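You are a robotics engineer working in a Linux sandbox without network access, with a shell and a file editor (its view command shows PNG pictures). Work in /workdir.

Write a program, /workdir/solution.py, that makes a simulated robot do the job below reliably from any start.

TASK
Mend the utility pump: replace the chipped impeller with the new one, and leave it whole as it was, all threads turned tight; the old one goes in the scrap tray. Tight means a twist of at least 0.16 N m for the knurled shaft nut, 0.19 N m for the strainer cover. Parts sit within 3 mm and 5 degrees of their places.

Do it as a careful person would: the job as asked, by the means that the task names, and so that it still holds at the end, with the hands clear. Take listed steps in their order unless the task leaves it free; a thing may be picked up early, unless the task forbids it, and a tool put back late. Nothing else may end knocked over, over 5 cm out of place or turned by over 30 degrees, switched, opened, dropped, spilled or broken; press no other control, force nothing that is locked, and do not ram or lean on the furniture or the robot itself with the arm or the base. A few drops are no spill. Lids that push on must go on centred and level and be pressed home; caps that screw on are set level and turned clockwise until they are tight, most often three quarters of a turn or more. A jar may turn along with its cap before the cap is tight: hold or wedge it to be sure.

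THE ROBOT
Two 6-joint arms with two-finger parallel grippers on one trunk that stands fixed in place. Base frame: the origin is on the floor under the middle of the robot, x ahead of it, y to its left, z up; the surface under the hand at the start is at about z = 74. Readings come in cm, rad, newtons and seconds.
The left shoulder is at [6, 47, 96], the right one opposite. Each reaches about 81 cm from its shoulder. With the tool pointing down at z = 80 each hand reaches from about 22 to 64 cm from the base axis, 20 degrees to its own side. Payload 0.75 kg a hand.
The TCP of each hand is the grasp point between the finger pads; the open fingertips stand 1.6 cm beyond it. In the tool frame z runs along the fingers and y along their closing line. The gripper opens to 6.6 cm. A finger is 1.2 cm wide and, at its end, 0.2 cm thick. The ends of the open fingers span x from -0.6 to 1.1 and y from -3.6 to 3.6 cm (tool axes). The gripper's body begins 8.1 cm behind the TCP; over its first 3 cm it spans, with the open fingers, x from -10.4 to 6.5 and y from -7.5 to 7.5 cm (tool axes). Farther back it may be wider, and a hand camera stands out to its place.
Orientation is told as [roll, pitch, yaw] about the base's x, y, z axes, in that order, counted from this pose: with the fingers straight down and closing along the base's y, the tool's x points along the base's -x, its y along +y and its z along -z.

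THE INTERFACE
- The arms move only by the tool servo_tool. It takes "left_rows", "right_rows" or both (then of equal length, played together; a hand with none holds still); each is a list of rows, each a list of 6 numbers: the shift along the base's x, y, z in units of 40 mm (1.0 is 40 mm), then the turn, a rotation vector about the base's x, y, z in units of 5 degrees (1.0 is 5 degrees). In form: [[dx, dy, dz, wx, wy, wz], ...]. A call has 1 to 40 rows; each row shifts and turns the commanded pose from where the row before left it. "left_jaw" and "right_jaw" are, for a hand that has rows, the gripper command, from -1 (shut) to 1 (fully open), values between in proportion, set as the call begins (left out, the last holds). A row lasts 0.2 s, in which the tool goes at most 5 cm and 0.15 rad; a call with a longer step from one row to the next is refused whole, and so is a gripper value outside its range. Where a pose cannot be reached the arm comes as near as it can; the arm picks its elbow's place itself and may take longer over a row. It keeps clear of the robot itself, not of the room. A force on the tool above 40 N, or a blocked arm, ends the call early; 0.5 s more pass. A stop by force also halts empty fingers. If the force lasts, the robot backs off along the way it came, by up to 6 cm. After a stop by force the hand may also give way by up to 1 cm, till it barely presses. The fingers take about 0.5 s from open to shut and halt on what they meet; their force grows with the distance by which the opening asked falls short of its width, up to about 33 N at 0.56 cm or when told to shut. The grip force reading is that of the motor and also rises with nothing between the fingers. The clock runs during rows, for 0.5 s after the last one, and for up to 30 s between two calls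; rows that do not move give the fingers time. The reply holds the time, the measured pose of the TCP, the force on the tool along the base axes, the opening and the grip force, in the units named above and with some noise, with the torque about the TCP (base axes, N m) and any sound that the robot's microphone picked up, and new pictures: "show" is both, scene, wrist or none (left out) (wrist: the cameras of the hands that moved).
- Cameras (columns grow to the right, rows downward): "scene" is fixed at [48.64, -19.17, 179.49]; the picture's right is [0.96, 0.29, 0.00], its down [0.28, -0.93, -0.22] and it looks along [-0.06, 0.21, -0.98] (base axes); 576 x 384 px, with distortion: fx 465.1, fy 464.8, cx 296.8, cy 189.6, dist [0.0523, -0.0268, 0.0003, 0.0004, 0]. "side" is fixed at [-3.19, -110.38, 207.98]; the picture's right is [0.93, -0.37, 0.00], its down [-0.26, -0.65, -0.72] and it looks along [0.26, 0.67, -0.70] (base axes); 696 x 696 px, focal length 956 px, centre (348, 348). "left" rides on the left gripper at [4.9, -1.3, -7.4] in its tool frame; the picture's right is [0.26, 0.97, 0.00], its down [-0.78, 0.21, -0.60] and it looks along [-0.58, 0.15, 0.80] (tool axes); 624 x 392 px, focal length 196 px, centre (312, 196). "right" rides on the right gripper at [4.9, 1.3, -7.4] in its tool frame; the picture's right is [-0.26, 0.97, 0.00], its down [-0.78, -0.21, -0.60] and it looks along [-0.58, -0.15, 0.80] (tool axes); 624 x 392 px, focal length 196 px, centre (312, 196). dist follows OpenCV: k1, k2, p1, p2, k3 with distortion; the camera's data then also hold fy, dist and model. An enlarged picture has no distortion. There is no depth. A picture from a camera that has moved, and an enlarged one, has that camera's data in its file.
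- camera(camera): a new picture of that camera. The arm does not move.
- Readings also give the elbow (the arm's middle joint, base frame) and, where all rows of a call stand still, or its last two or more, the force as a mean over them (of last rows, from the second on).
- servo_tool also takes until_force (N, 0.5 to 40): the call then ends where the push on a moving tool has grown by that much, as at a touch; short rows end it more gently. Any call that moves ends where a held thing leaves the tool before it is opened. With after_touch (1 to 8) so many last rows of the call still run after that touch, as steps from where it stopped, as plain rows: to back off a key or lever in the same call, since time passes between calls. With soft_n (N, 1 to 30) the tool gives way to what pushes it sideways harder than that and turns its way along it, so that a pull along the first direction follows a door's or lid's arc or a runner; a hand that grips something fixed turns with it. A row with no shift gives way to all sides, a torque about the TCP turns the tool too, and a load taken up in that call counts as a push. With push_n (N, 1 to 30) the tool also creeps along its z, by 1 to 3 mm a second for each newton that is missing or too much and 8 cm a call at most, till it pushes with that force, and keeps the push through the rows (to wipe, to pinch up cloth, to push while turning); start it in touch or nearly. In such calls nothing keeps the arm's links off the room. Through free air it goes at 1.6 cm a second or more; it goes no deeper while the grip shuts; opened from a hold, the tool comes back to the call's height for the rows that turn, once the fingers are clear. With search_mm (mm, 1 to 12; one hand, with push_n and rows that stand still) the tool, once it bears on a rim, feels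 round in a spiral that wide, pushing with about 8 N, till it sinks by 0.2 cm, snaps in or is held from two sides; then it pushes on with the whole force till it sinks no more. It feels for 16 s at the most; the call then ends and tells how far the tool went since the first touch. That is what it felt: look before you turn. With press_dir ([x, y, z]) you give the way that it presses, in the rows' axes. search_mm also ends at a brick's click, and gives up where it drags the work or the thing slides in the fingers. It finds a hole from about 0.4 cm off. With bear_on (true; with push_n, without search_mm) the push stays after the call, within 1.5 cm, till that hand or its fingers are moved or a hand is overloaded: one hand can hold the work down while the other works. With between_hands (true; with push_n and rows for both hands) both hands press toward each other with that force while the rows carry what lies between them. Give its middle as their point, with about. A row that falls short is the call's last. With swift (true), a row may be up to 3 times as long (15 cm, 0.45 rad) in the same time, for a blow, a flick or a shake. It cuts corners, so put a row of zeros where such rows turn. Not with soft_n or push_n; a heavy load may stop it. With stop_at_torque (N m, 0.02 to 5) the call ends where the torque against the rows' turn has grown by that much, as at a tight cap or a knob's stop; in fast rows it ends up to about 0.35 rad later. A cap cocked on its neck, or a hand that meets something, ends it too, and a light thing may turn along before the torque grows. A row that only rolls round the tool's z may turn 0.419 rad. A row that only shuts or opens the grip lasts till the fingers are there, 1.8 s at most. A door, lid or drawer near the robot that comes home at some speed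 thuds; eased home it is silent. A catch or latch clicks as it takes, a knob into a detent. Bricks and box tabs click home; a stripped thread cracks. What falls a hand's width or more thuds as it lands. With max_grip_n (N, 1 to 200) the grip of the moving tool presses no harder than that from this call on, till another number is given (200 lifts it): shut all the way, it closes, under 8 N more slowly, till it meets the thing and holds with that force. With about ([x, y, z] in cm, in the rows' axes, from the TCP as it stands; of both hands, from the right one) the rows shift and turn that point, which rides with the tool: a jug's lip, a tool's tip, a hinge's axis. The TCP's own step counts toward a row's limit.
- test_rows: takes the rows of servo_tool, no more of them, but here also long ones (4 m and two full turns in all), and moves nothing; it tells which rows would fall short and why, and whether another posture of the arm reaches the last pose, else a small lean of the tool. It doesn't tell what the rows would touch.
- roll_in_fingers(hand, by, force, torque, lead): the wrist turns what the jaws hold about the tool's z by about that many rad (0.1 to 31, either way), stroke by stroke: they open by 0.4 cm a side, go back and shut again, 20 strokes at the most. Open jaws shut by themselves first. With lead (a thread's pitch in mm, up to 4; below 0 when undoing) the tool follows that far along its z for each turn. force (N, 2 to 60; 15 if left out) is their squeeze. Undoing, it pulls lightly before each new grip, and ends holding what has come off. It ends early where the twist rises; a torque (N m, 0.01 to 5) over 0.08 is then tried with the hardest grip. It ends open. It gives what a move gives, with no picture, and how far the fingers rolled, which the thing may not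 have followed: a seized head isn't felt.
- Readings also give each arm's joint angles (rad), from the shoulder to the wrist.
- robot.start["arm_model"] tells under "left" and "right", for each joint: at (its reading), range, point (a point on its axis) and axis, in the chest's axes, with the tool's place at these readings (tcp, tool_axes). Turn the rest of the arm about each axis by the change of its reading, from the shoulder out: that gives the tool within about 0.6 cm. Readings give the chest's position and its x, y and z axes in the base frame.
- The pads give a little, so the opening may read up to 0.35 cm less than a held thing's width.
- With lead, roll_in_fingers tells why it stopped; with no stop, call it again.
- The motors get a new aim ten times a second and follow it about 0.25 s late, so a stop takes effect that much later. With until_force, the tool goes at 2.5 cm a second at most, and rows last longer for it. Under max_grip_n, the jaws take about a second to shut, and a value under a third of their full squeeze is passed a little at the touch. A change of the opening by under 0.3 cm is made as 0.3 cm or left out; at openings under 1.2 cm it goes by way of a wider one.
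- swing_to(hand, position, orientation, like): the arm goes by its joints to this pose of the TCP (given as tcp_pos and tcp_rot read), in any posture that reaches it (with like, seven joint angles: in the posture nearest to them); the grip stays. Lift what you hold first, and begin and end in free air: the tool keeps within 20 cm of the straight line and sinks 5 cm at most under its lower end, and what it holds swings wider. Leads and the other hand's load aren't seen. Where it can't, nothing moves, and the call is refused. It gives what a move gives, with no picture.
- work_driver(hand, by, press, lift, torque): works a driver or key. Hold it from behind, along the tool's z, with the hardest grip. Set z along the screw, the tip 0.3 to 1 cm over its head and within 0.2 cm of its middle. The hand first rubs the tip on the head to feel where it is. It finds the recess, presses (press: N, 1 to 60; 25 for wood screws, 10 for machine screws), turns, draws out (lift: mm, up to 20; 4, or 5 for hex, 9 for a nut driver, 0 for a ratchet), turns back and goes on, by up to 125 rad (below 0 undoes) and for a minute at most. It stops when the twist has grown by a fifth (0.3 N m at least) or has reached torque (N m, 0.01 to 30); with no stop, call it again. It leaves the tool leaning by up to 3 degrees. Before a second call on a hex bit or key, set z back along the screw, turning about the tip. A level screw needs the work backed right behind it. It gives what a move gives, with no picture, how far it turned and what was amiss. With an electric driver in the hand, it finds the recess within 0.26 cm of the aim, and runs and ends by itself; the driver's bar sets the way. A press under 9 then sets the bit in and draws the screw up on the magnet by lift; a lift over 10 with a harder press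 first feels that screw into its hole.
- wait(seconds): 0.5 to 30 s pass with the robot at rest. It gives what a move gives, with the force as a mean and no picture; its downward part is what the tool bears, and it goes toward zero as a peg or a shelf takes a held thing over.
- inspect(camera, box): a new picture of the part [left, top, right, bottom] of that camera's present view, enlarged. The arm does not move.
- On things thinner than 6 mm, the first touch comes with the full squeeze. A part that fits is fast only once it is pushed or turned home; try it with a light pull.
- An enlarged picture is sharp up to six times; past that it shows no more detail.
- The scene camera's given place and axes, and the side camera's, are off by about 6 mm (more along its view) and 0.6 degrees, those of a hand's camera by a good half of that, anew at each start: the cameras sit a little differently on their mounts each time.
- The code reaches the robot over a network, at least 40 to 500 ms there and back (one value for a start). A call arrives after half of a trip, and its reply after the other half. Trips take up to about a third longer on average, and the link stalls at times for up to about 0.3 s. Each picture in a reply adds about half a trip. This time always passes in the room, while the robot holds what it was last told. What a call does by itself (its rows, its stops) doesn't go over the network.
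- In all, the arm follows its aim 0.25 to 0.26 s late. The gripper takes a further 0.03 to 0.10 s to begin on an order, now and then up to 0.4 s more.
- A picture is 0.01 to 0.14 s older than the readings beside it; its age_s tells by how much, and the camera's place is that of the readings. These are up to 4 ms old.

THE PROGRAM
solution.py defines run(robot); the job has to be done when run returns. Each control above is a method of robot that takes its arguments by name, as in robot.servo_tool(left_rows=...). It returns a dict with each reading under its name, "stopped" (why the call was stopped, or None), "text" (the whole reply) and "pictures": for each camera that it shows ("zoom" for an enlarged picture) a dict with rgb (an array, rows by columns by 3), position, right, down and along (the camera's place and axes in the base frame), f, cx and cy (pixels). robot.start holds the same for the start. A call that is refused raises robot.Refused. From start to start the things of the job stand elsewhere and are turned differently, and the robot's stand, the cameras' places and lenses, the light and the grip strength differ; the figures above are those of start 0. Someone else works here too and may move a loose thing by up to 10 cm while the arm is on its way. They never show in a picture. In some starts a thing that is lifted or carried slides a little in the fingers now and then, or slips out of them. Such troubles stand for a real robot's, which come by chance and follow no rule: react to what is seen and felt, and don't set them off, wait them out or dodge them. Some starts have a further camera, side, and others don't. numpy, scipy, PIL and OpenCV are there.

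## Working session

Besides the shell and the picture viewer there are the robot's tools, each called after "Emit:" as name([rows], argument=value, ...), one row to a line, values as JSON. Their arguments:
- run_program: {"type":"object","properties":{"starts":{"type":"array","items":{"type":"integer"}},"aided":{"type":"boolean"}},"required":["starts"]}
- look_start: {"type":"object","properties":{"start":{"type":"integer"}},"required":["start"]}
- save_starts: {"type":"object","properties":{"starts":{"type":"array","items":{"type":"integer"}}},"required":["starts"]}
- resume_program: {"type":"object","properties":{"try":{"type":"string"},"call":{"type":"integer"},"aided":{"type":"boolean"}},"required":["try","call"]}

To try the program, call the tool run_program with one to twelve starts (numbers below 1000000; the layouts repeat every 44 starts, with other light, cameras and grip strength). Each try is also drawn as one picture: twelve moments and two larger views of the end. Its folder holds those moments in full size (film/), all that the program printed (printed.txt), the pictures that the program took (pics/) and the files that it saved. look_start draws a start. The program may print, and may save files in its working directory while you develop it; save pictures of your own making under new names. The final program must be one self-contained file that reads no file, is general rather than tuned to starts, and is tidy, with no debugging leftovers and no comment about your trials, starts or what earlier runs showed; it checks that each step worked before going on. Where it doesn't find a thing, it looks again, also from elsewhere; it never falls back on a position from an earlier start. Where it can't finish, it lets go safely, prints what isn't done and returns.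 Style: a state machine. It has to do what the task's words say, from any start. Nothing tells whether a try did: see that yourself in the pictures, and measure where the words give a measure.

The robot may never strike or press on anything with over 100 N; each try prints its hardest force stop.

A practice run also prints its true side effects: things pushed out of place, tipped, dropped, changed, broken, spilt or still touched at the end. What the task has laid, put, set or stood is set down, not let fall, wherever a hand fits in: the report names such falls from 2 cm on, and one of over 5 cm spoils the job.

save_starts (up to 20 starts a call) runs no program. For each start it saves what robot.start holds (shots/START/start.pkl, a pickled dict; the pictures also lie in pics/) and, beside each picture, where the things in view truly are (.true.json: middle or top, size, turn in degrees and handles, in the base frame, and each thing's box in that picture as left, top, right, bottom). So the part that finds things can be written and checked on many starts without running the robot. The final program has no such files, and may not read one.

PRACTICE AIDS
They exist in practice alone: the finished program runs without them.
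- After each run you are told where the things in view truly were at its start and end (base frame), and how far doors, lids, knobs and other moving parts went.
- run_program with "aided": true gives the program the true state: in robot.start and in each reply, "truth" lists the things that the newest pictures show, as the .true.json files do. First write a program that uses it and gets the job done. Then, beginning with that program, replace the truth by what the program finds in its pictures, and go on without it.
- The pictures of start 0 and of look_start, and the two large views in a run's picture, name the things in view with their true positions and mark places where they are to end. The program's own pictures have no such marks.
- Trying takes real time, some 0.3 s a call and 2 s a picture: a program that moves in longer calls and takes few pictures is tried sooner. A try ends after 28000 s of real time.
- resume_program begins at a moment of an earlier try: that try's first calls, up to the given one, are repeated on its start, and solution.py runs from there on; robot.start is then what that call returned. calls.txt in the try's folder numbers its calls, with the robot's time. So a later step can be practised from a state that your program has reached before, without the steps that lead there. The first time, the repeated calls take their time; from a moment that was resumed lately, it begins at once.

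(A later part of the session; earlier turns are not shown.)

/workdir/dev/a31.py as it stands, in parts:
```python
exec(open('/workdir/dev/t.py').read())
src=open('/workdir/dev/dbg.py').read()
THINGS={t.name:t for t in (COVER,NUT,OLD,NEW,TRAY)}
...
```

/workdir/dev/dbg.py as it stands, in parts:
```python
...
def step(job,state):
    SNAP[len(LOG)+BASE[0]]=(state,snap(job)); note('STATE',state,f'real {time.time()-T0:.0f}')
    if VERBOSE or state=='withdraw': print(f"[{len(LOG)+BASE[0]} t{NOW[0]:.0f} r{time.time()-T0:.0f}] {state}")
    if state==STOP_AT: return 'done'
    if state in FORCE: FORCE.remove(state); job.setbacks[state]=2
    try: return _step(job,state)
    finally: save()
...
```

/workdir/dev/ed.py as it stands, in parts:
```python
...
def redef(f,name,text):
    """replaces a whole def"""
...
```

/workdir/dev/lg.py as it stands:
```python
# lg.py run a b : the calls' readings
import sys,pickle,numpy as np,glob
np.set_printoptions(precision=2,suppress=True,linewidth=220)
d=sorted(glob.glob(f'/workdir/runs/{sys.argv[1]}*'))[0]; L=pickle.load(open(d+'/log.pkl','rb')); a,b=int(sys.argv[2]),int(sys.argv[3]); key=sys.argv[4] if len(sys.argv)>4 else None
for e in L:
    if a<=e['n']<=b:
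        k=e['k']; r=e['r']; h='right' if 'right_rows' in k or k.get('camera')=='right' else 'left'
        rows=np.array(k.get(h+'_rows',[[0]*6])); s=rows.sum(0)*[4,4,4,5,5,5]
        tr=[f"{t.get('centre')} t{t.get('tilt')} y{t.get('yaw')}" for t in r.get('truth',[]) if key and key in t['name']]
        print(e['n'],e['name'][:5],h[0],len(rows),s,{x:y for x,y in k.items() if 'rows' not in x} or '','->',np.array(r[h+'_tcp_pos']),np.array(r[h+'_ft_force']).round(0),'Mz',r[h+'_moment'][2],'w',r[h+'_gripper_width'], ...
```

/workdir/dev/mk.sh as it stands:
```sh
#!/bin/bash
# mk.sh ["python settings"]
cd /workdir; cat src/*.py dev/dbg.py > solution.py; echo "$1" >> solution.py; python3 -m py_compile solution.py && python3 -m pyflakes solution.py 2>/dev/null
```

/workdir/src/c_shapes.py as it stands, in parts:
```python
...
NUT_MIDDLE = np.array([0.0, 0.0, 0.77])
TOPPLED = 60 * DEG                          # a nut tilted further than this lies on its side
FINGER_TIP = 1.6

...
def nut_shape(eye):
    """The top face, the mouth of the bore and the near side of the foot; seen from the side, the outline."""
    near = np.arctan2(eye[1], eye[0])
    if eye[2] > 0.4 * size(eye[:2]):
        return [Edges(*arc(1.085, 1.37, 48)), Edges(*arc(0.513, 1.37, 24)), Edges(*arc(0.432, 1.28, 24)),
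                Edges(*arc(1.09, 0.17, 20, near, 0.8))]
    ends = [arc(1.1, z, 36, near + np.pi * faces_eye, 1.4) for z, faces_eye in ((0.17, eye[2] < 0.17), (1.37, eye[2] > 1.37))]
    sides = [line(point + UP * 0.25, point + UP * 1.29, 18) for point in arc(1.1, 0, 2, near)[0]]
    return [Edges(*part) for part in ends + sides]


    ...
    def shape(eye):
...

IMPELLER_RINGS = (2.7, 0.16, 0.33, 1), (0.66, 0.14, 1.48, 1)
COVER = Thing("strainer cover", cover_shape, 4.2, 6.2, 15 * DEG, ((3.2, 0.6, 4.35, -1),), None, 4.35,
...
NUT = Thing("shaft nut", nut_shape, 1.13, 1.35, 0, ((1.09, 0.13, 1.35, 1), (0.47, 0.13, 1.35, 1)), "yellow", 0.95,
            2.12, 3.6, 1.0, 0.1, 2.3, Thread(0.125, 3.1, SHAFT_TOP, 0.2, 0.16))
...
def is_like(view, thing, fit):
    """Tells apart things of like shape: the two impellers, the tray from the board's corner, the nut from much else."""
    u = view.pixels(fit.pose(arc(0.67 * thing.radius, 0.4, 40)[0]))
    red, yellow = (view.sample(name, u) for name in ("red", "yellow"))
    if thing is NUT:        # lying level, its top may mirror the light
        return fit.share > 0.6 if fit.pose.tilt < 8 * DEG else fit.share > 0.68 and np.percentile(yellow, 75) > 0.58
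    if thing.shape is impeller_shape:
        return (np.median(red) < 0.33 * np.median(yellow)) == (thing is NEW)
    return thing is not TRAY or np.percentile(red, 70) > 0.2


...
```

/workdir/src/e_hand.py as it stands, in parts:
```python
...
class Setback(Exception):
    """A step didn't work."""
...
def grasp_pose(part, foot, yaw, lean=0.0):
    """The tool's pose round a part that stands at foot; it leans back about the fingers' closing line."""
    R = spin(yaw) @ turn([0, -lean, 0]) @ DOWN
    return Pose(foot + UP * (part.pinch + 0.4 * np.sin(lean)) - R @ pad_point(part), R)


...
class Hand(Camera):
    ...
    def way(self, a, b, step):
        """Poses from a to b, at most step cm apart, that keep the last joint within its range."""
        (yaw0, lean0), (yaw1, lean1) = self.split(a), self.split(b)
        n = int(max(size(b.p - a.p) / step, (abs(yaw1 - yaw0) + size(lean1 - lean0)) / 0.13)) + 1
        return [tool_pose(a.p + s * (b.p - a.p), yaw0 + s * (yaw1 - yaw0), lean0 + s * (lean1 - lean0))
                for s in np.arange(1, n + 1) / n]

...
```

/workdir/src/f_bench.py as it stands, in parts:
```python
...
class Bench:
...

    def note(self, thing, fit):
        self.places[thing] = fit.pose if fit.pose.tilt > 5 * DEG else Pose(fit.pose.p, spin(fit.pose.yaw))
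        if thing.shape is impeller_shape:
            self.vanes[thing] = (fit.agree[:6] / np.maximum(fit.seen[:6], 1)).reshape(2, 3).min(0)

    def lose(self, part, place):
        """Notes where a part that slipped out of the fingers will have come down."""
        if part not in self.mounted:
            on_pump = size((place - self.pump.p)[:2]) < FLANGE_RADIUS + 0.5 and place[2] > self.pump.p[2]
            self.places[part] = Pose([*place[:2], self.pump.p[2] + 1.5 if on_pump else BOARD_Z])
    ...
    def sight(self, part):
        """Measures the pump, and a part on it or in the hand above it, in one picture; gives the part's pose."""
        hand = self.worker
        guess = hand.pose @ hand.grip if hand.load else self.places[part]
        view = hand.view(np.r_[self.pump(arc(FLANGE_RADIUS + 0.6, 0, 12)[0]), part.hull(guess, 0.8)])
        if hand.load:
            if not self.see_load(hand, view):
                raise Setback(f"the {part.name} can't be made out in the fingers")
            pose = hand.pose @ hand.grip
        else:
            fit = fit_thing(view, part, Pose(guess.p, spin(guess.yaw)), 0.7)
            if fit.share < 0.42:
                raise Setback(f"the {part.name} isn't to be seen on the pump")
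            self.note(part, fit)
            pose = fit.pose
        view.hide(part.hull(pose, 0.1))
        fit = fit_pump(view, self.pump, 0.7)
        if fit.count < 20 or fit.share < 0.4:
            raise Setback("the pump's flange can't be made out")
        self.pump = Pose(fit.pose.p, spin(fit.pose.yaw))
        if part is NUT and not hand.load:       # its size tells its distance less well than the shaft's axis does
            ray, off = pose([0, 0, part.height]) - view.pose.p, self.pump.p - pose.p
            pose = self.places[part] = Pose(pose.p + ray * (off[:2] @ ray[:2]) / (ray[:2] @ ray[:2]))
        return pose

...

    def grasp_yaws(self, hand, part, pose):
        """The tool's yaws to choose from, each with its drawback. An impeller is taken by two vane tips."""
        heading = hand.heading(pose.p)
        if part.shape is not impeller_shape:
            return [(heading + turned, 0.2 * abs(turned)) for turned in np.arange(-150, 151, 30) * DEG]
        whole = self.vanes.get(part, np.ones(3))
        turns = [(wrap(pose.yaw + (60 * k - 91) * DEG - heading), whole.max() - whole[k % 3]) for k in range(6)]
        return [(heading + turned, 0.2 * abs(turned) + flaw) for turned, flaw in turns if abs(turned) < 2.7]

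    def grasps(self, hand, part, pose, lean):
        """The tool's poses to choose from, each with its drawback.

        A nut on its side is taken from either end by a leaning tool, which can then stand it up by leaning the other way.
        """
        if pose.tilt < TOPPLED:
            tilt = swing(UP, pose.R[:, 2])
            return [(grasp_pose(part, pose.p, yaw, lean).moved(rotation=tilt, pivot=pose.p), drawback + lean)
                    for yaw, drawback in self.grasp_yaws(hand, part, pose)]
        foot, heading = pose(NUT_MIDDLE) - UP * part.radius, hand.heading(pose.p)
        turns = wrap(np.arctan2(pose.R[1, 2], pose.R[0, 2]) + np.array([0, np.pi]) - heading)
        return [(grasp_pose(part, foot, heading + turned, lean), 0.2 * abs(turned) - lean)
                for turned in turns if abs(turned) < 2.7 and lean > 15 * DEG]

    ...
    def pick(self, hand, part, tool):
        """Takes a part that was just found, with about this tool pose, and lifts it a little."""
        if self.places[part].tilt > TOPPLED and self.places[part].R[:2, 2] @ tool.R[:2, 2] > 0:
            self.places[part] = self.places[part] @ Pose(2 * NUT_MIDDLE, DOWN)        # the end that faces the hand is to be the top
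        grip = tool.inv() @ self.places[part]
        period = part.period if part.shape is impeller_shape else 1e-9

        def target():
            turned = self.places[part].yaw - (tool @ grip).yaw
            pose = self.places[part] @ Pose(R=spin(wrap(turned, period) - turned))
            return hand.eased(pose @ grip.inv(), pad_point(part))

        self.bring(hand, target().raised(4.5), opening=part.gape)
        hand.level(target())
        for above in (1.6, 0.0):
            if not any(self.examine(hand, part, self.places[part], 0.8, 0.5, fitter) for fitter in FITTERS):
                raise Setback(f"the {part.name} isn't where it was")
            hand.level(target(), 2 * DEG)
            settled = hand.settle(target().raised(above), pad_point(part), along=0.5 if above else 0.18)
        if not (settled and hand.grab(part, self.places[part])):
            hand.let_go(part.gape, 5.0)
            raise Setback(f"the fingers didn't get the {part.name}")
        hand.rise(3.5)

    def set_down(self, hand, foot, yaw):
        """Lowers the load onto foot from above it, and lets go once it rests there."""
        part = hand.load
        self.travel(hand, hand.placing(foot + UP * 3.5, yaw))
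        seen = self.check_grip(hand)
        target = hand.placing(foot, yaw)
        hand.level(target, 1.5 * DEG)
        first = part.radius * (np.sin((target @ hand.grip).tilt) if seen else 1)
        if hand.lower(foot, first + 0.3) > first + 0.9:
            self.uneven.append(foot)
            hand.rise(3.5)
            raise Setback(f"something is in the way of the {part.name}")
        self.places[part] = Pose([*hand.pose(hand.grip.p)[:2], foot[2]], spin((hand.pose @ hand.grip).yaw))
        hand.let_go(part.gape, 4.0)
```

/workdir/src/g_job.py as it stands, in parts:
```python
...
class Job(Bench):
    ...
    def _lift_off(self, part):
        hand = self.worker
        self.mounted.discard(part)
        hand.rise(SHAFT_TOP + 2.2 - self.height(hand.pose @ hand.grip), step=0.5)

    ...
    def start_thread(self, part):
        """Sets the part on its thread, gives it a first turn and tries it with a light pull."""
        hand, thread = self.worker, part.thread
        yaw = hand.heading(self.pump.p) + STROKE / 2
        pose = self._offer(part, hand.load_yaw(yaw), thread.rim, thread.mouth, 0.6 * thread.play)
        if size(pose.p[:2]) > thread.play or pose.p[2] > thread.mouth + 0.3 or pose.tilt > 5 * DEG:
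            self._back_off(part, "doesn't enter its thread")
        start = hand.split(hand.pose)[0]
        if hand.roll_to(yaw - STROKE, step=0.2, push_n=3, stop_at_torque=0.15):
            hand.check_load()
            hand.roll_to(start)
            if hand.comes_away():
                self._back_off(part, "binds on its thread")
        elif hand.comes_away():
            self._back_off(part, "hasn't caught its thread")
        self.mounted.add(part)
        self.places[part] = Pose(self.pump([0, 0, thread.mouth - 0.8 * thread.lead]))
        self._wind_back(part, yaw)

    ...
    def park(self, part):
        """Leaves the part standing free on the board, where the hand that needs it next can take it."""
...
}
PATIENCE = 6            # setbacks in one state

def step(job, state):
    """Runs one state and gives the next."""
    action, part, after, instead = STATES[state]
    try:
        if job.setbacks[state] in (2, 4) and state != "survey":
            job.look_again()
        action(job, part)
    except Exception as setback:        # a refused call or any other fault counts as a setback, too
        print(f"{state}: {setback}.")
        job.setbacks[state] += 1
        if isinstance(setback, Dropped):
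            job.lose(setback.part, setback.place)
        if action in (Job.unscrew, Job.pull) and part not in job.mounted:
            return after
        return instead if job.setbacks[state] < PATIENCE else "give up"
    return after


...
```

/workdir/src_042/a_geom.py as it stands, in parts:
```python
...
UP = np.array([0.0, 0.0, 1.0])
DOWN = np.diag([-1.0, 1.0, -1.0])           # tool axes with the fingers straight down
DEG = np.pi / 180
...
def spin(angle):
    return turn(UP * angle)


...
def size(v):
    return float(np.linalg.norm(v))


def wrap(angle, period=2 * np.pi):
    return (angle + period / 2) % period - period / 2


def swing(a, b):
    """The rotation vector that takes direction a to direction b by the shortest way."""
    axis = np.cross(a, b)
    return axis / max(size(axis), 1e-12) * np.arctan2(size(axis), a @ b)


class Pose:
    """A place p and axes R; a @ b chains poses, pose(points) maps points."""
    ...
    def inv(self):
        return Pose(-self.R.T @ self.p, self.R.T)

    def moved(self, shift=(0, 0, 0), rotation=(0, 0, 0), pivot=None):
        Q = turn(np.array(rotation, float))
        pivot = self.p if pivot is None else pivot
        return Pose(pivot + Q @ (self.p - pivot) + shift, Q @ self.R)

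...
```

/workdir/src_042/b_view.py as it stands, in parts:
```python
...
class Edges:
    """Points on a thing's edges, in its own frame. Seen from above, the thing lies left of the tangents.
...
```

```bash
cd /workdir; awk '$1>=332 && $1<=359' runs/047_start55/trace.txt | cut -c1-220; echo; awk '$1>=476 && $1<=531' runs/047_start55/trace.txt | grep -v "level\|pump" | cut -c1-220; awk '$1>=561 && $1<=576' runs/047_start55/trace.txt | cut -c1-200
```

```text
332 t477    let_go [1]  l [38.88 -5.67 80.44] y-87 [-6.3 -4.1] F[ 4. -5. -6.] Mz-0.05 w6.58 
332 t477 STATE fetch old real 275
333 t478    go [1]  l [38.6  -5.11 84.85] y-88 [-5.1 -2.1] F[-1. -1. -5.] Mz0.1 w6.58 
334 t479    go [1]  l [38.75 -5.36 85.94] y-88 [-5.6 -2.3] F[-4.  4. -4.] Mz0.06 w6.58 
335 t484    go [1]  l [ 30.14  46.81 105.53] y-0 [-1.   0.8] F[-0. -2. -4.] Mz0.13 w6.58 
336 t485    go [1]  l [ 30.29  46.85 105.05] y-0 [-0.9  0.4] F[ 6. -1.  3.] Mz0.09 w6.58 
337 t489    go [1]  r [ 39.83 -10.14  88.78] y91 [19.7  2.7] F[-9. -8.  1.] Mz-0.04 w6.61 
338 t489     fit_board [16 11 48 40] d[ 0.55 -0.24 -0.15] [-0.6 -0.7 -0.5] err[0.2 0.6 0.1]
340 t489     fit_thing chipped impeller [39.26 -6.28 75.17] y3 t0.7 [13  0 14 11  2  2 40 30 30] sh0.70 | [38.2, -4.9, 76.1] [75.4, 76.7] y-147.0 t0
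341 t492    go [1]  r [39.09 -6.69 85.29] y92 [19.6  2.7] F[-8. -9.  1.] Mz0.12 w6.61 
342 t493    go [1]  r [39.53 -6.32 82.07] y91 [20.2  2. ] F[2. 1. 4.] Mz-0.01 w6.61 
343 t494    level [1]  r [39.57 -6.53 81.64] y92 [19.8  1.2] F[5. 4. 1.] Mz0.1 w6.61 
344 t494     fit_thing chipped impeller [39.16 -6.19 75.17] y3 t0.8 [14  3 13 14  2  1 37 28 30] sh0.70 | [38.2, -4.9, 76.1] [75.4, 76.7] y-147.0 t0
344 t494    level [0]  r [39.57 -6.53 81.64] y92 [19.8  1.2] F[5. 4. 1.] Mz0.1 w6.61 
347 t500    settle [3] True r [39.16 -6.24 79.15] y91 [20.   0.7] F[3. 1. 3.] Mz-0.01 w6.61 
348 t500     fit_thing chipped impeller [39.1  -6.25 75.22] y3 t0.5 [14  2 13 14  3  3 33 28 28] sh0.68 | [38.2, -4.9, 76.1] [75.4, 76.7] y-147.0 t0
348 t500    level [0]  r [39.16 -6.24 79.15] y91 [20.   0.7] F[3. 1. 3.] Mz-0.01 w6.61 
350 t504    settle [2] True r [39.1  -6.28 77.52] y91 [20.   0.8] F[2. 2. 4.] Mz-0.02 w6.61 
352 t507    grab [2] False r [39.   -6.07 77.67] y92 [20.3  0.8] F[0. 1. 5.] Mz-0.01 w6.55 
353 t510    let_go [1]  r [38.37 -6.71 81.22] y92 [18.4  2.6] F[-0.  0. -5.] Mz0.05 w6.55 
353 t510 SETBACK the fingers didn't get the chipped impeller
353 t510 STATE pass old on real 304
354 t511    go [1]  r [37.68 -6.75 84.26] y92 [17.2  5.7] F[-3. -2. -6.] Mz0.07 w6.55 
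355 t512    go [1]  r [37.94 -6.92 84.72] y92 [17.  6.] F[-1. -0. -6.] Mz0.06 w6.55 
356 t513    go [1]  r [39.6  -8.88 89.  ] y92 [19.5  3. ] F[ 9. 10. -2.] Mz-0.13 w6.55 
357 t513     fit_board [17 16 49 34] d[-0.11  0.08 -0.14] [-0.3 -0.4  0. ] err[0.2 0.6 0.1]
359 t513     fit_thing chipped impeller [40.2  -6.74 75.34] y-6 t0.4 [13  0 13 14  1  0 48 29 30] sh0.73 | [39.1, -5.4, 76.1] [75.4, 76.7] y-155.0 t0
359 t513 STATE fetch old real 309

476 t678     fit_thing new impeller [49.65 13.67 88.23] y0 t0.4 [11 13 14  8 12 14 52 29 15] sh0.82 | [48.5, 15.0, 88.9] [88.2, 89.6] y-29.0 t0
476 t678 STATE fetch nut real 524
477 t679    go [1]  l [49.22 13.68 93.18] y-24 [0.4 1.9] F[-0.  0. -4.] Mz0.0 w6.61 
478 t680    go [1]  l [49.27 13.6  94.68] y-24 [0.4 1.9] F[-0.  0. -4.] Mz0.01 w6.61 
479 t683    go [1]  l [40.76 28.39 96.17] y29 [0.5 0.2] F[10. -5.  0.] Mz-0.12 w6.61 
480 t684    go [1]  l [40.79 28.46 90.82] y29 [-0.1 -0.8] F[ 1. -0.  4.] Mz-0.11 w6.61 
481 t686    go [1]  l [40.74 28.54 90.12] y29 [-0.1 -0.8] F[ 1. -0.  4.] Mz-0.09 w6.61 
482 t686     fit_board [11 33 17  0] d[-0.49 -0.26  0.14] [-0.3  0.5 -0.4] err[0.7 0.4 0.2]
484 t686     fit_thing shaft nut [39.89 27.75 75.41] y0 t0.4 [42 22 18 13] sh0.82 | [38.5, 29.0, 76.0] [75.4, 76.6] y-88.0 t180
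485 t688    go [1]  l [39.83 27.77 82.74] y30 [-0.2 -0.8] F[2. 1. 3.] Mz-0.15 w3.6 
486 t688     fit_thing shaft nut [39.86 27.71 75.34] y0 t0.2 [48 24 12 14] sh0.84 | [38.5, 29.0, 76.0] [75.4, 76.6] y-88.0 t180
493 t698    settle [7] True l [39.95 27.66 79.03] y30 [ 0.2 -0.4] F[-7.  4.  2.] Mz0.08 w3.6 
494 t698     fit_thing shaft nut [39.87 27.64 75.28] y0 t0.4 [47 18 12 12] sh0.77 | [38.5, 29.0, 76.0] [75.4, 76.6] y-88.0 t180
498 t704    settle [4] True l [39.91 27.72 77.23] y30 [ 0.  -0.7] F[ 3. -1.  2.] Mz-0.1 w3.6 
499 t705    grab [1] True l [39.89 27.7  77.22] y30 [-0.1 -0.6] F[ 2. -1.  5.] Mz-0.08 w2.17 | [38.4, 29.0, 76.0] [75.4, 76.6] y-88.0 t180
501 t707     fit_thing shaft nut [39.19 28.09 78.25] y1 t2.1 [38 24  4 20] sh0.80 | [37.8, 29.4, 79.0] [78.4, 79.7] y-88.0 t179
501 t707    _well_held [1] True  
501 t707 STATE start nut real 545
502 t710    go [1]  l [38.81 28.35 95.27] y30 [1.3 1. ] F[ 0.  0. -5.] Mz0.09 w2.15 | [37.3, 29.6, 94.0] [93.4, 94.7] y-88.0 t178
503 t713    go [1]  l [49.37 13.89 95.55] y119 [ 2.9 -0.2] F[-12.  11.  -4.] Mz-0.14 w2.15 | [47.9, 15.2, 94.3] [93.7, 94.9] y0.0 t178
504 t713     fit_board [20  0 39  0] d[ 0.27 -0.03 -0.04] [-0.  -0.3  0.5] err[0.3 0.9 0.1]
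505 t713     fit_thing shaft nut [49.22 13.9  93.59] y89 t1.4 [39 18 18 12] sh0.81 | [47.9, 15.2, 94.3] [93.7, 94.9] y0.0 t178
505 t713    _well_held [1] True  
510 t720    settle [4] True l [49.69 13.69 95.18] y120 [ 1.5 -0.2] F[ 4. -3.  4.] Mz0.05 w2.15 | [48.4, 14.9, 93.9] [93.3, 94.5] y2.0 t179
511 t720     fit_thing shaft nut [49.7  13.66 93.17] y90 t0.4 [40 20 18 16] sh0.88 | [48.4, 14.9, 93.9] [93.3, 94.5] y2.0 t179
513 t723    lower [2] 0.86 l [49.68 13.86 93.41] y120 [1.6 0. ] F[ 4. -3.  4.] Mz0.07 w2.15 | [48.4, 15.1, 92.1] [91.5, 92.8] y2.0 t179
514 t723     fit_thing shaft nut [49.71 13.78 91.51] y90 t0.3 [30 18 21 10] sh0.74 | [48.4, 15.1, 92.1] [91.5, 92.8] y2.0 t179
517 t727    lower [3] 0.08 l [49.7  13.85 92.47] y120 [ 1.5 -0.2] F[ 3. -2.  3.] Mz0.01 w2.15 | [48.4, 15.1, 91.2] [90.6, 91.8] y2.0 t179
525 t736    lower [8] -0.80 l [49.76 13.79 91.39] y120 [ 1.1 -0.6] F[-3.  2.  7.] Mz-0.08 w2.17 | [48.5, 15.0, 90.1] [89.5, 90.8] y2.0 t180
526 t736     fit_thing shaft nut [49.75 13.75 89.37] y90 t0.7 [36 16 24 14] sh0.83 | [48.5, 15.0, 90.1] [89.5, 90.8] y2.0 t180
526 t736    _offer [25] [-0.    0.04  2.21] y90 t0.7  
527 t745    roll [1]  l [49.82 13.74 91.2 ] y-193 [0.9 0.5] F[-6.  4.  4.] Mz0.19 w2.09 | [48.5, 15.0, 90.1] [89.5, 90.7] y61.0 t180
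529 t749    comes_away [2] True l [49.59 13.87 93.  ] y-194 [2.1 1.9] F[-9.  6. -4.] Mz0.15 w2.09 | [48.3, 15.2, 92.0] [91.3, 92.6] y61.0 t178
530 t751 SETBACK the shaft nut hasn't caught its thread
530 t751 STATE fetch nut real 620
531 t751     fit_thing shaft nut [49.59 13.9  93.17] y136 t0.7 [38 17 23 11] sh0.84 | [48.3, 15.2, 93.9] [93.2, 94.5] y61.0 t178
531 t751    _well_held [1] True  
531 t751 STATE start nut real 620
561 t800     fit_thing shaft nut [49.77 13.78 93.11] y138 t0.8 [38 15 23 15] sh0.86 | [48.5, 15.1, 93.9] [93.2, 94.5] y60.0 t179
561 t800    _well_held [1] True  
561 t800 STATE start nut real 706
562 t806    go [1]  l [ 30.47  46.94 105.2 ] y-1 [-1.  -0.2] F[ 8. -1.  2.] Mz-0.16 w2.09 | [29.3, 48.2, 104.2] [103.6, 104.8] y-106.0 t179
563 t806     find_board [47.75 13.64 75.4 ] y-1 t0.0 [48 50 50 50] sh0.99
564 t809    go [1]  l [ 37.69  33.82 101.93] y-0 [-0.6  0.3] F[-7.  4. -2.] Mz-0.12 w2.09 | [36.4, 35.1, 100.9] [100.3, 101.6] y-106.0 t179
565 t809     find_mount None
566 t809     fit_board [17 26 37 21] d[-0.56  0.14 -0.11] [ 0.4  0.3 -0.5] err[0.2 0.5 0.1]
567 t812    go [1]  l [ 39.85  29.91 101.74] y-28 [-0.8  0.4] F[-8.  4. -4.] Mz0.13 w2.09 | [38.3, 31.2, 100.8] [100.2, 101.5] y-134.0 t179
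568 t812     find_mount None
569 t812     fit_board [ 4 48 50 19] d[ 0.28 -0.06  0.01] [ 0.1 -0.3  0.1] err[0.4 0.5 0.1]
570 t815    go [1]  l [ 36.21  37.42 101.79] y28 [ 0.1 -0.1] F[ 8. -3.  1.] Mz-0.09 w2.09 | [34.8, 38.6, 100.7] [100.0, 101.3] y-79.0 t177
571 t815     find_mount None
572 t815     fit_board [17 20 16  0] d[-0.27 -0.01 -0.04] [-0.2  0.4 -0. ] err[0.6 0.8 0.3]
573 t819    go [1]  l [ 41.94  25.96 101.8 ] y-57 [-0.7  1.3] F[-8.  4. -4.] Mz0.09 w2.09 | [40.3, 27.2, 100.6] [99.9, 101.3] y-164.0 t176
574 t819     find_mount None
575 t819     fit_board [19 39 29  0] d[ 0.43 -0.01  0.23] [-0.2 -0.6  0. ] err[0.4 0.5 0.1]
575 t819 STATE fetch nut real 732
576 t819     fit_thing shaft nut [41.74 25.95 99.77] y-86 t4.8 [39 19 22 15] sh0.89 | [40.4, 27.1, 100.6] [99.9, 101.3] y-164.0 t176
576 t819    _well_held [1] True  
576 t819 STATE start nut real 733
```

```bash
cd /workdir; python3 dev/lg.py 047_start55 349 353 chipped | cut -c1-200; python3 dev/lg.py 047_start55 377 383 chipped | cut -c1-200;  python3 dev/show.py 047_start55 348 486z 494z >/dev/null; cp m.png m1.png; python3 dev/show.py 046_start55 $(grep "fit_thing shaft nut" runs/046_start55/trace.txt | awk '$1>445 && $1<464 {print $1"z"}' | head -3); python3 - <<'EOF'
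import cv2,numpy as np
a=cv2.imread('/workdir/m1.png');b=cv2.imread('/workdir/m.png');w=min(a.shape[1],b.shape[1]);cv2.imwrite('/workdir/m.png',np.vstack([a[:,:w],b[:,:w]]))
EOF
```

```text
349 servo r 5 [-0.01 -0.05 -1.2   0.   -0.   -0.  ]  -> [38.24 -4.71 78.08] [2. 1. 4.] Mz -0.04 w 6.61 [38.2, -4.9, 76.1] t0 y-147.0 
350 servo r 3 [ 0.03 -0.05 -0.48  0.   -0.    0.  ]  -> [38.23 -4.74 77.56] [2. 2. 4.] Mz -0.02 w 6.61 [38.2, -4.9, 76.1] t0 y-147.0 
351 servo r 3 [0. 0. 0. 0. 0. 0.] {'right_jaw': -1.0} -> [38.21 -4.47 77.9 ] [-0. -1.  7.] Mz -0.06 w 3.86 [39.0, -4.9, 76.1] t0 y-149.0 
352 servo r 3 [0. 0. 0. 0. 0. 0.] {'right_jaw': 1.0} -> [38.13 -4.53 77.71] [0. 1. 5.] Mz -0.01 w 6.55 [39.4, -5.1, 76.1] t0 y-152.0 
353 servo r 10 [ 0.    0.    5.49  0.   -0.   -0.  ] {'right_jaw': 1.0} -> [37.5  -5.17 81.26] [-0.  0. -5.] Mz 0.05 w 6.55 [39.1, -5.4, 76.1] t0 y-155.0 
377 servo r 2 [ 0.04 -0.13 -0.15  0.   -0.    0.  ]  -> [39.12 -4.95 77.56] [-2. -1.  3.] Mz 0.0 w 6.55 [39.1, -5.4, 76.1] t0 y-155.0 
378 servo r 2 [-0.03 -0.22 -0.12  0.   -0.   -0.  ]  -> [39.18 -5.03 77.46] [2. 4. 2.] Mz -0.02 w 6.55 [39.1, -5.4, 76.1] t0 y-155.0 
379 servo r 2 [-0.08 -0.16  0.    0.   -0.   -0.  ]  -> [39.06 -5.12 77.33] [3. 5. 2.] Mz -0.04 w 6.55 [39.1, -5.4, 76.1] t0 y-155.0 
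380 servo r 3 [0. 0. 0. 0. 0. 0.] {'right_jaw': -1.0} -> [39.08 -5.17 77.33] [4. 5. 1.] Mz -0.01 w 5.48 [39.1, -5.4, 76.1] t0 y-155.0 
381 servo r 5 [ 0.   0.   3.9  0.  -0.   0. ]  -> [38.63 -5.63 79.83] [ 2.  3. -7.] Mz 0.07 w 5.48 [38.6, -5.9, 78.6] t2 y-155.0 
382 servo r 3 [ 0.22  0.23  1.4   0.   -0.    0.  ]  -> [38.75 -5.56 81.04] [-1. -1. -6.] Mz 0.05 w 5.48 [38.8, -5.9, 79.8] t2 y-155.0 
383 inspe r 1 [0 0 0 0 0 0] {'camera': 'right', 'box': [201, 72, 426, 214]} -> [38.75 -5.56 81.04] [-1. -1. -6.] Mz 0.05 w 5.48 [38.8, -5.9, 79.8] t2 y-155.0 
```

View /workdir/m.png

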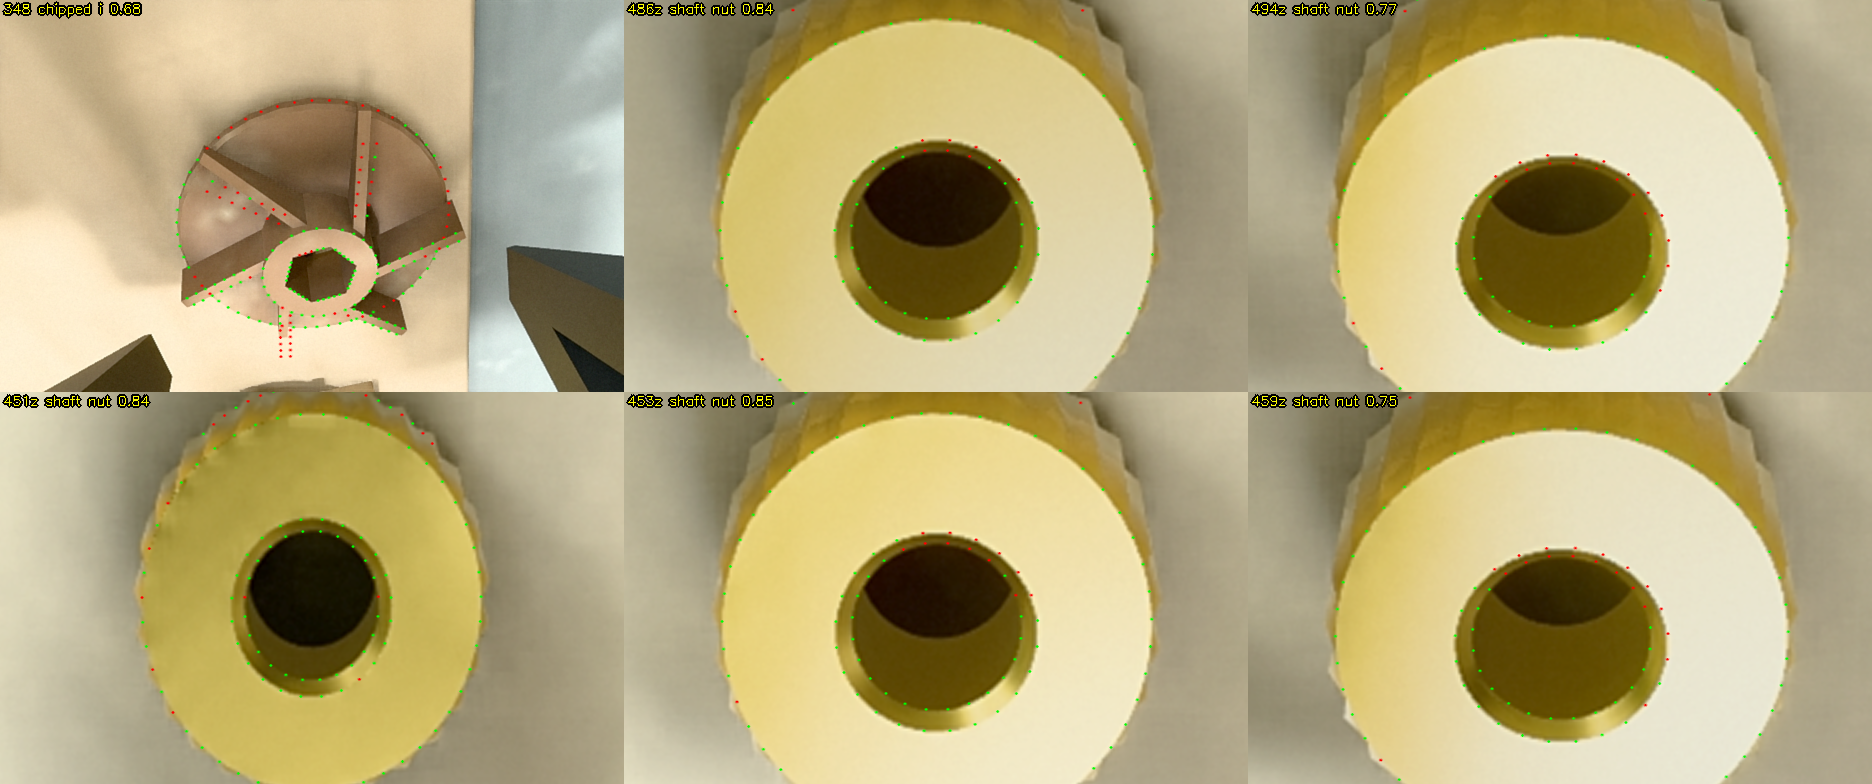

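```bash
cd /workdir; cat > /tmp/e5.py <<'EOF'
import sys; sys.path.insert(0,'dev'); from ed import *
sub('s','''    near = np.arctan2(eye[1], eye[0])
''','''    if eye[2] < NUT_MIDDLE[2] - 0.01:
        return [Edges(END_FOR_END(edges.points), edges.tangents @ END_FOR_END.R.T) for edges in nut_shape(END_FOR_END(eye))]
    near = np.arctan2(eye[1], eye[0])
''')
sub('s','''((0.17, eye[2] < 0.17), (1.37, eye[2] > 1.37))''','''((0.17, False), (1.37, eye[2] > 1.37))''')
sub('s','''TOPPLED = 60 * DEG                          # a nut tilted further than this lies on its side
''','''END_FOR_END = Pose(2 * NUT_MIDDLE, DOWN)    # the nut looks the same that way up, but doesn't take the thread
TOPPLED = 60 * DEG                          # a nut tilted further than this lies on its side
''')
sub('s','''        return fit.share > 0.6 if fit.pose.tilt < 8 * DEG else fit.share > 0.68 and np.percentile(yellow, 75) > 0.58''',
'''        level = abs(fit.pose.R[2, 2]) > np.cos(8 * DEG)
        return fit.share > 0.6 if level else fit.share > 0.68 and np.percentile(yellow, 75) > 0.58''')
redef('b','note','''
    def note(self, thing, fit):
        pose = fit.pose if fit.pose.tilt > 5 * DEG else Pose(fit.pose.p, spin(fit.pose.yaw))
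        if thing is NUT and pose.R[:, 2] @ self.places.get(NUT, pose).R[:, 2] < -0.5:
            pose = pose @ END_FOR_END
        self.places[thing] = pose
        if thing.shape is impeller_shape:
            self.vanes[thing] = (fit.agree[:6] / np.maximum(fit.seen[:6], 1)).reshape(2, 3).min(0)
''')
redef('b','grasps','''
    def grasps(self, hand, part, pose, lean):
        """The tool's poses to choose from, each with its drawback.

        A toppled nut is taken by a leaning tool, which can then give it a quarter turn by leaning the other way.
        """
        yaws = self.grasp_yaws(hand, part, pose)
        if pose.tilt < TOPPLED:
            tilt = swing(UP, pose.R[:, 2])
            return [(grasp_pose(part, pose.p, yaw, lean).moved(rotation=tilt, pivot=pose.p), drawback + lean) for yaw, drawback in yaws]
        foot = pose(NUT_MIDDLE) - UP * (part.radius if on_side(pose) else NUT_MIDDLE[2])
        return [(grasp_pose(part, foot, yaw, lean), drawback - lean) for yaw, drawback in yaws if lean > 15 * DEG]
''')
redef('b','grasp_yaws','''
    def grasp_yaws(self, hand, part, pose):
        """The tool's yaws to choose from, each with its drawback.

        An impeller is taken by two whole vanes' tips, and a nut on its side from one end, best from its top.
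        """
        heading = hand.heading(pose.p)
        if part.shape is impeller_shape:
            whole = self.vanes.get(part, np.ones(3))
            yaws = [(pose.yaw + (60 * k - 91) * DEG, whole.max() - whole[k % 3]) for k in range(6)]
        elif on_side(pose):
            top = np.arctan2(pose.R[1, 2], pose.R[0, 2])
            yaws = [(top + np.pi, 0), (top, 1.5)]
        else:
            yaws = [(heading + turned, 0) for turned in np.arange(-150, 151, 30) * DEG]
        turns = [(wrap(yaw - heading), flaw) for yaw, flaw in yaws]
        return [(heading + turned, 0.2 * abs(turned) + flaw) for turned, flaw in turns if abs(turned) < 2.7]
''')
sub('s','''IMPELLER_RINGS = ''','''def on_side(pose):
    return TOPPLED < pose.tilt < np.pi - TOPPLED


IMPELLER_RINGS = ''')
sub('b','''        if self.places[part].tilt > TOPPLED and self.places[part].R[:2, 2] @ tool.R[:2, 2] > 0:
            self.places[part] = self.places[part] @ Pose(2 * NUT_MIDDLE, DOWN)        # the end that faces the hand is to be the top
''','''        if on_side(self.places[part]) and self.places[part].R[:2, 2] @ tool.R[:2, 2] > 0:
            self.places[part] = self.places[part] @ END_FOR_END         # the end that faces the hand will come up
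''')
sub('b','''            turned = self.places[part].yaw - (tool @ grip).yaw
''','''            turned = ((tool @ grip).inv() @ self.places[part]).yaw
''')
sub('b','''        self.places[part] = Pose([*hand.pose(hand.grip.p)[:2], foot[2]], spin((hand.pose @ hand.grip).yaw))
''','''        pose = hand.pose @ hand.grip
        self.places[part] = pose if pose.tilt > TOPPLED else Pose([*pose.p[:2], foot[2]], spin(pose.yaw))
''')
sub('j','''        if size(pose.p[:2]) > thread.play or''','''        if part is NUT and pose.p[2] < thread.mouth - 0.5:
            self._lift_off(part)
            self.park(part)
            self.places[part] = self.places[part] @ END_FOR_END
            raise Setback(f"the {part.name} meets no thread: it is the wrong way up")
        if size(pose.p[:2]) > thread.play or''')
sub('j','''PATIENCE = 6 ''','''PATIENCE = 8 ''')
sub('j','''in (2, 4) and''','''in (3, 6) and''')
sub('/workdir/dev/dbg.py','job.setbacks[state]=2','job.setbacks[state]=3')
EOF
python3 /tmp/e5.py; grep -h "_offer" runs/039*/trace.txt runs/04[1236]*/trace.txt | awk '{print $0}' | sed 's/.*_offer \[[0-9]*\] //' | python3 -c "
import sys,re,numpy as np
z=[float(re.findall(r'-?\d+\.\d*',l)[2]) for l in sys.stdin]; z=np.array(z); print(np.sort(z[z>2.4]).round(2))"; sh dev/mk.sh "RESUME=('047_start55',501); STOP_AT='fetch cover'; VERBOSE=True"; ls runs/047_start55/; head -3 runs/047_start55/calls.txt; tail -2 runs/047_start55/calls.txt
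```

```text
[3.01 3.02 3.02 3.04 3.04 3.05 3.05 3.05 3.05 3.05 3.06 3.07 3.07 3.07
 3.07 3.08 3.08 3.08 3.08 3.08 3.09 3.09 3.09 3.1  3.1  3.15 3.15]
calls.txt
film
film.png
log.pkl
pics
printed.txt
snap.pkl
solution.py
start.pkl
trace.txt
1 2.5 s servo_tool
2 5.8 s servo_tool
3 6.0 s camera
669 974.2 s servo_tool
670 976.1 s servo_tool
```

Emit:
resume_program(try="047_start55", call=501, aided=true)

```text
start 55: the program ran to its end; ended at 1677 s after 729 calls; force stops 0; side effects: none; picture: runs/048_start55/film.png
truly, at the start (base frame, cm): new impeller middle [41.0, 2.5, 76.9], turned -90.0 degrees; strainer cover middle [48.5, 15.0, 90.3], turned -90.0 degrees; scrap tray inside top [66.1, -24.7, 74.4], turned -95.0 degrees; utility pump middle [50.0, 15.0, 83.0], turned -90.0 degrees; pump repair board middle [46.5, 15.0, 75.5], turned -90.0 degrees
truly, at the end (base frame, cm): new impeller middle [48.4, 15.0, 88.9], turned -35.0 degrees; knurled shaft nut middle [39.4, 30.6, 76.0], turned -134.0 degrees; strainer cover middle [44.7, 35.2, 78.5], turned -162.0 degrees; chipped impeller middle [65.9, -23.3, 75.1], turned 134.0 degrees; scrap tray inside top [66.1, -24.7, 74.4], turned -95.0 degrees; utility pump middle [49.9, 15.0, 83.0], turned -90.0 degrees; pump repair board middle [46.5, 15.0, 75.5], turned -90.0 degrees
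[501 t0 r415] start nut
start nut: the shaft nut hasn't caught its thread.
[524 t745 r487] fetch nut
[525 t745 r488] start nut
start nut: the shaft nut meets no thread: it is the wrong way up.
[569 t809 r568] fetch nut
fetch nut: the shaft nut has to be taken anew.
[574 t812 r572] re-lay nut
[607 t857 r619] fetch nut
fetch nut: the shaft nut has to be taken anew.
[619 t865 r632] re-lay nut
[661 t921 r689] fetch nut
[681 t947 r712] start nut
start nut: the shaft nut meets no thread: it is the wrong way up.
[724 t1006 r792] fetch nut
fetch nut: the shaft nut has to be taken anew.
[729 t1009 r797] re-lay nut
re-lay nut: the shaft nut has left the fingers.
[750 t1040 r825] re-lay nut
[792 t1097 r890] fetch nut
[824 t1142 r926] start nut
start nut: the shaft nut meets no thread: it is the wrong way up.
[869 t1209 r1014] fetch nut
fetch nut: the shaft nut has to be taken anew.
[882 t1228 r1029] re-lay nut
[929 t1288 r1089] fetch nut
fetch nut: the shaft nut has to be taken anew.
[934 t1294 r1095] re-lay nut
[980 t1354 r1158] fetch nut
fetch nut: the shaft nut has to be taken anew.
[990 t1362 r1172] re-lay nut
[1042 t1435 r1250] fetch nut
[1091 t1498 r1298] start nut
start nut: the shaft nut meets no thread: it is the wrong way up.
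[1150 t1577 r1409] fetch nut
fetch nut: the shaft nut has to be taken anew.
[1167 t1599 r1426] re-lay nut
re-lay nut: the shaft nut isn't where it was.
[1177 t1608 r1437] re-lay nut
[1225 t1670 r1503] fetch nut
fetch nut: the shaft nut has to be taken anew.
```

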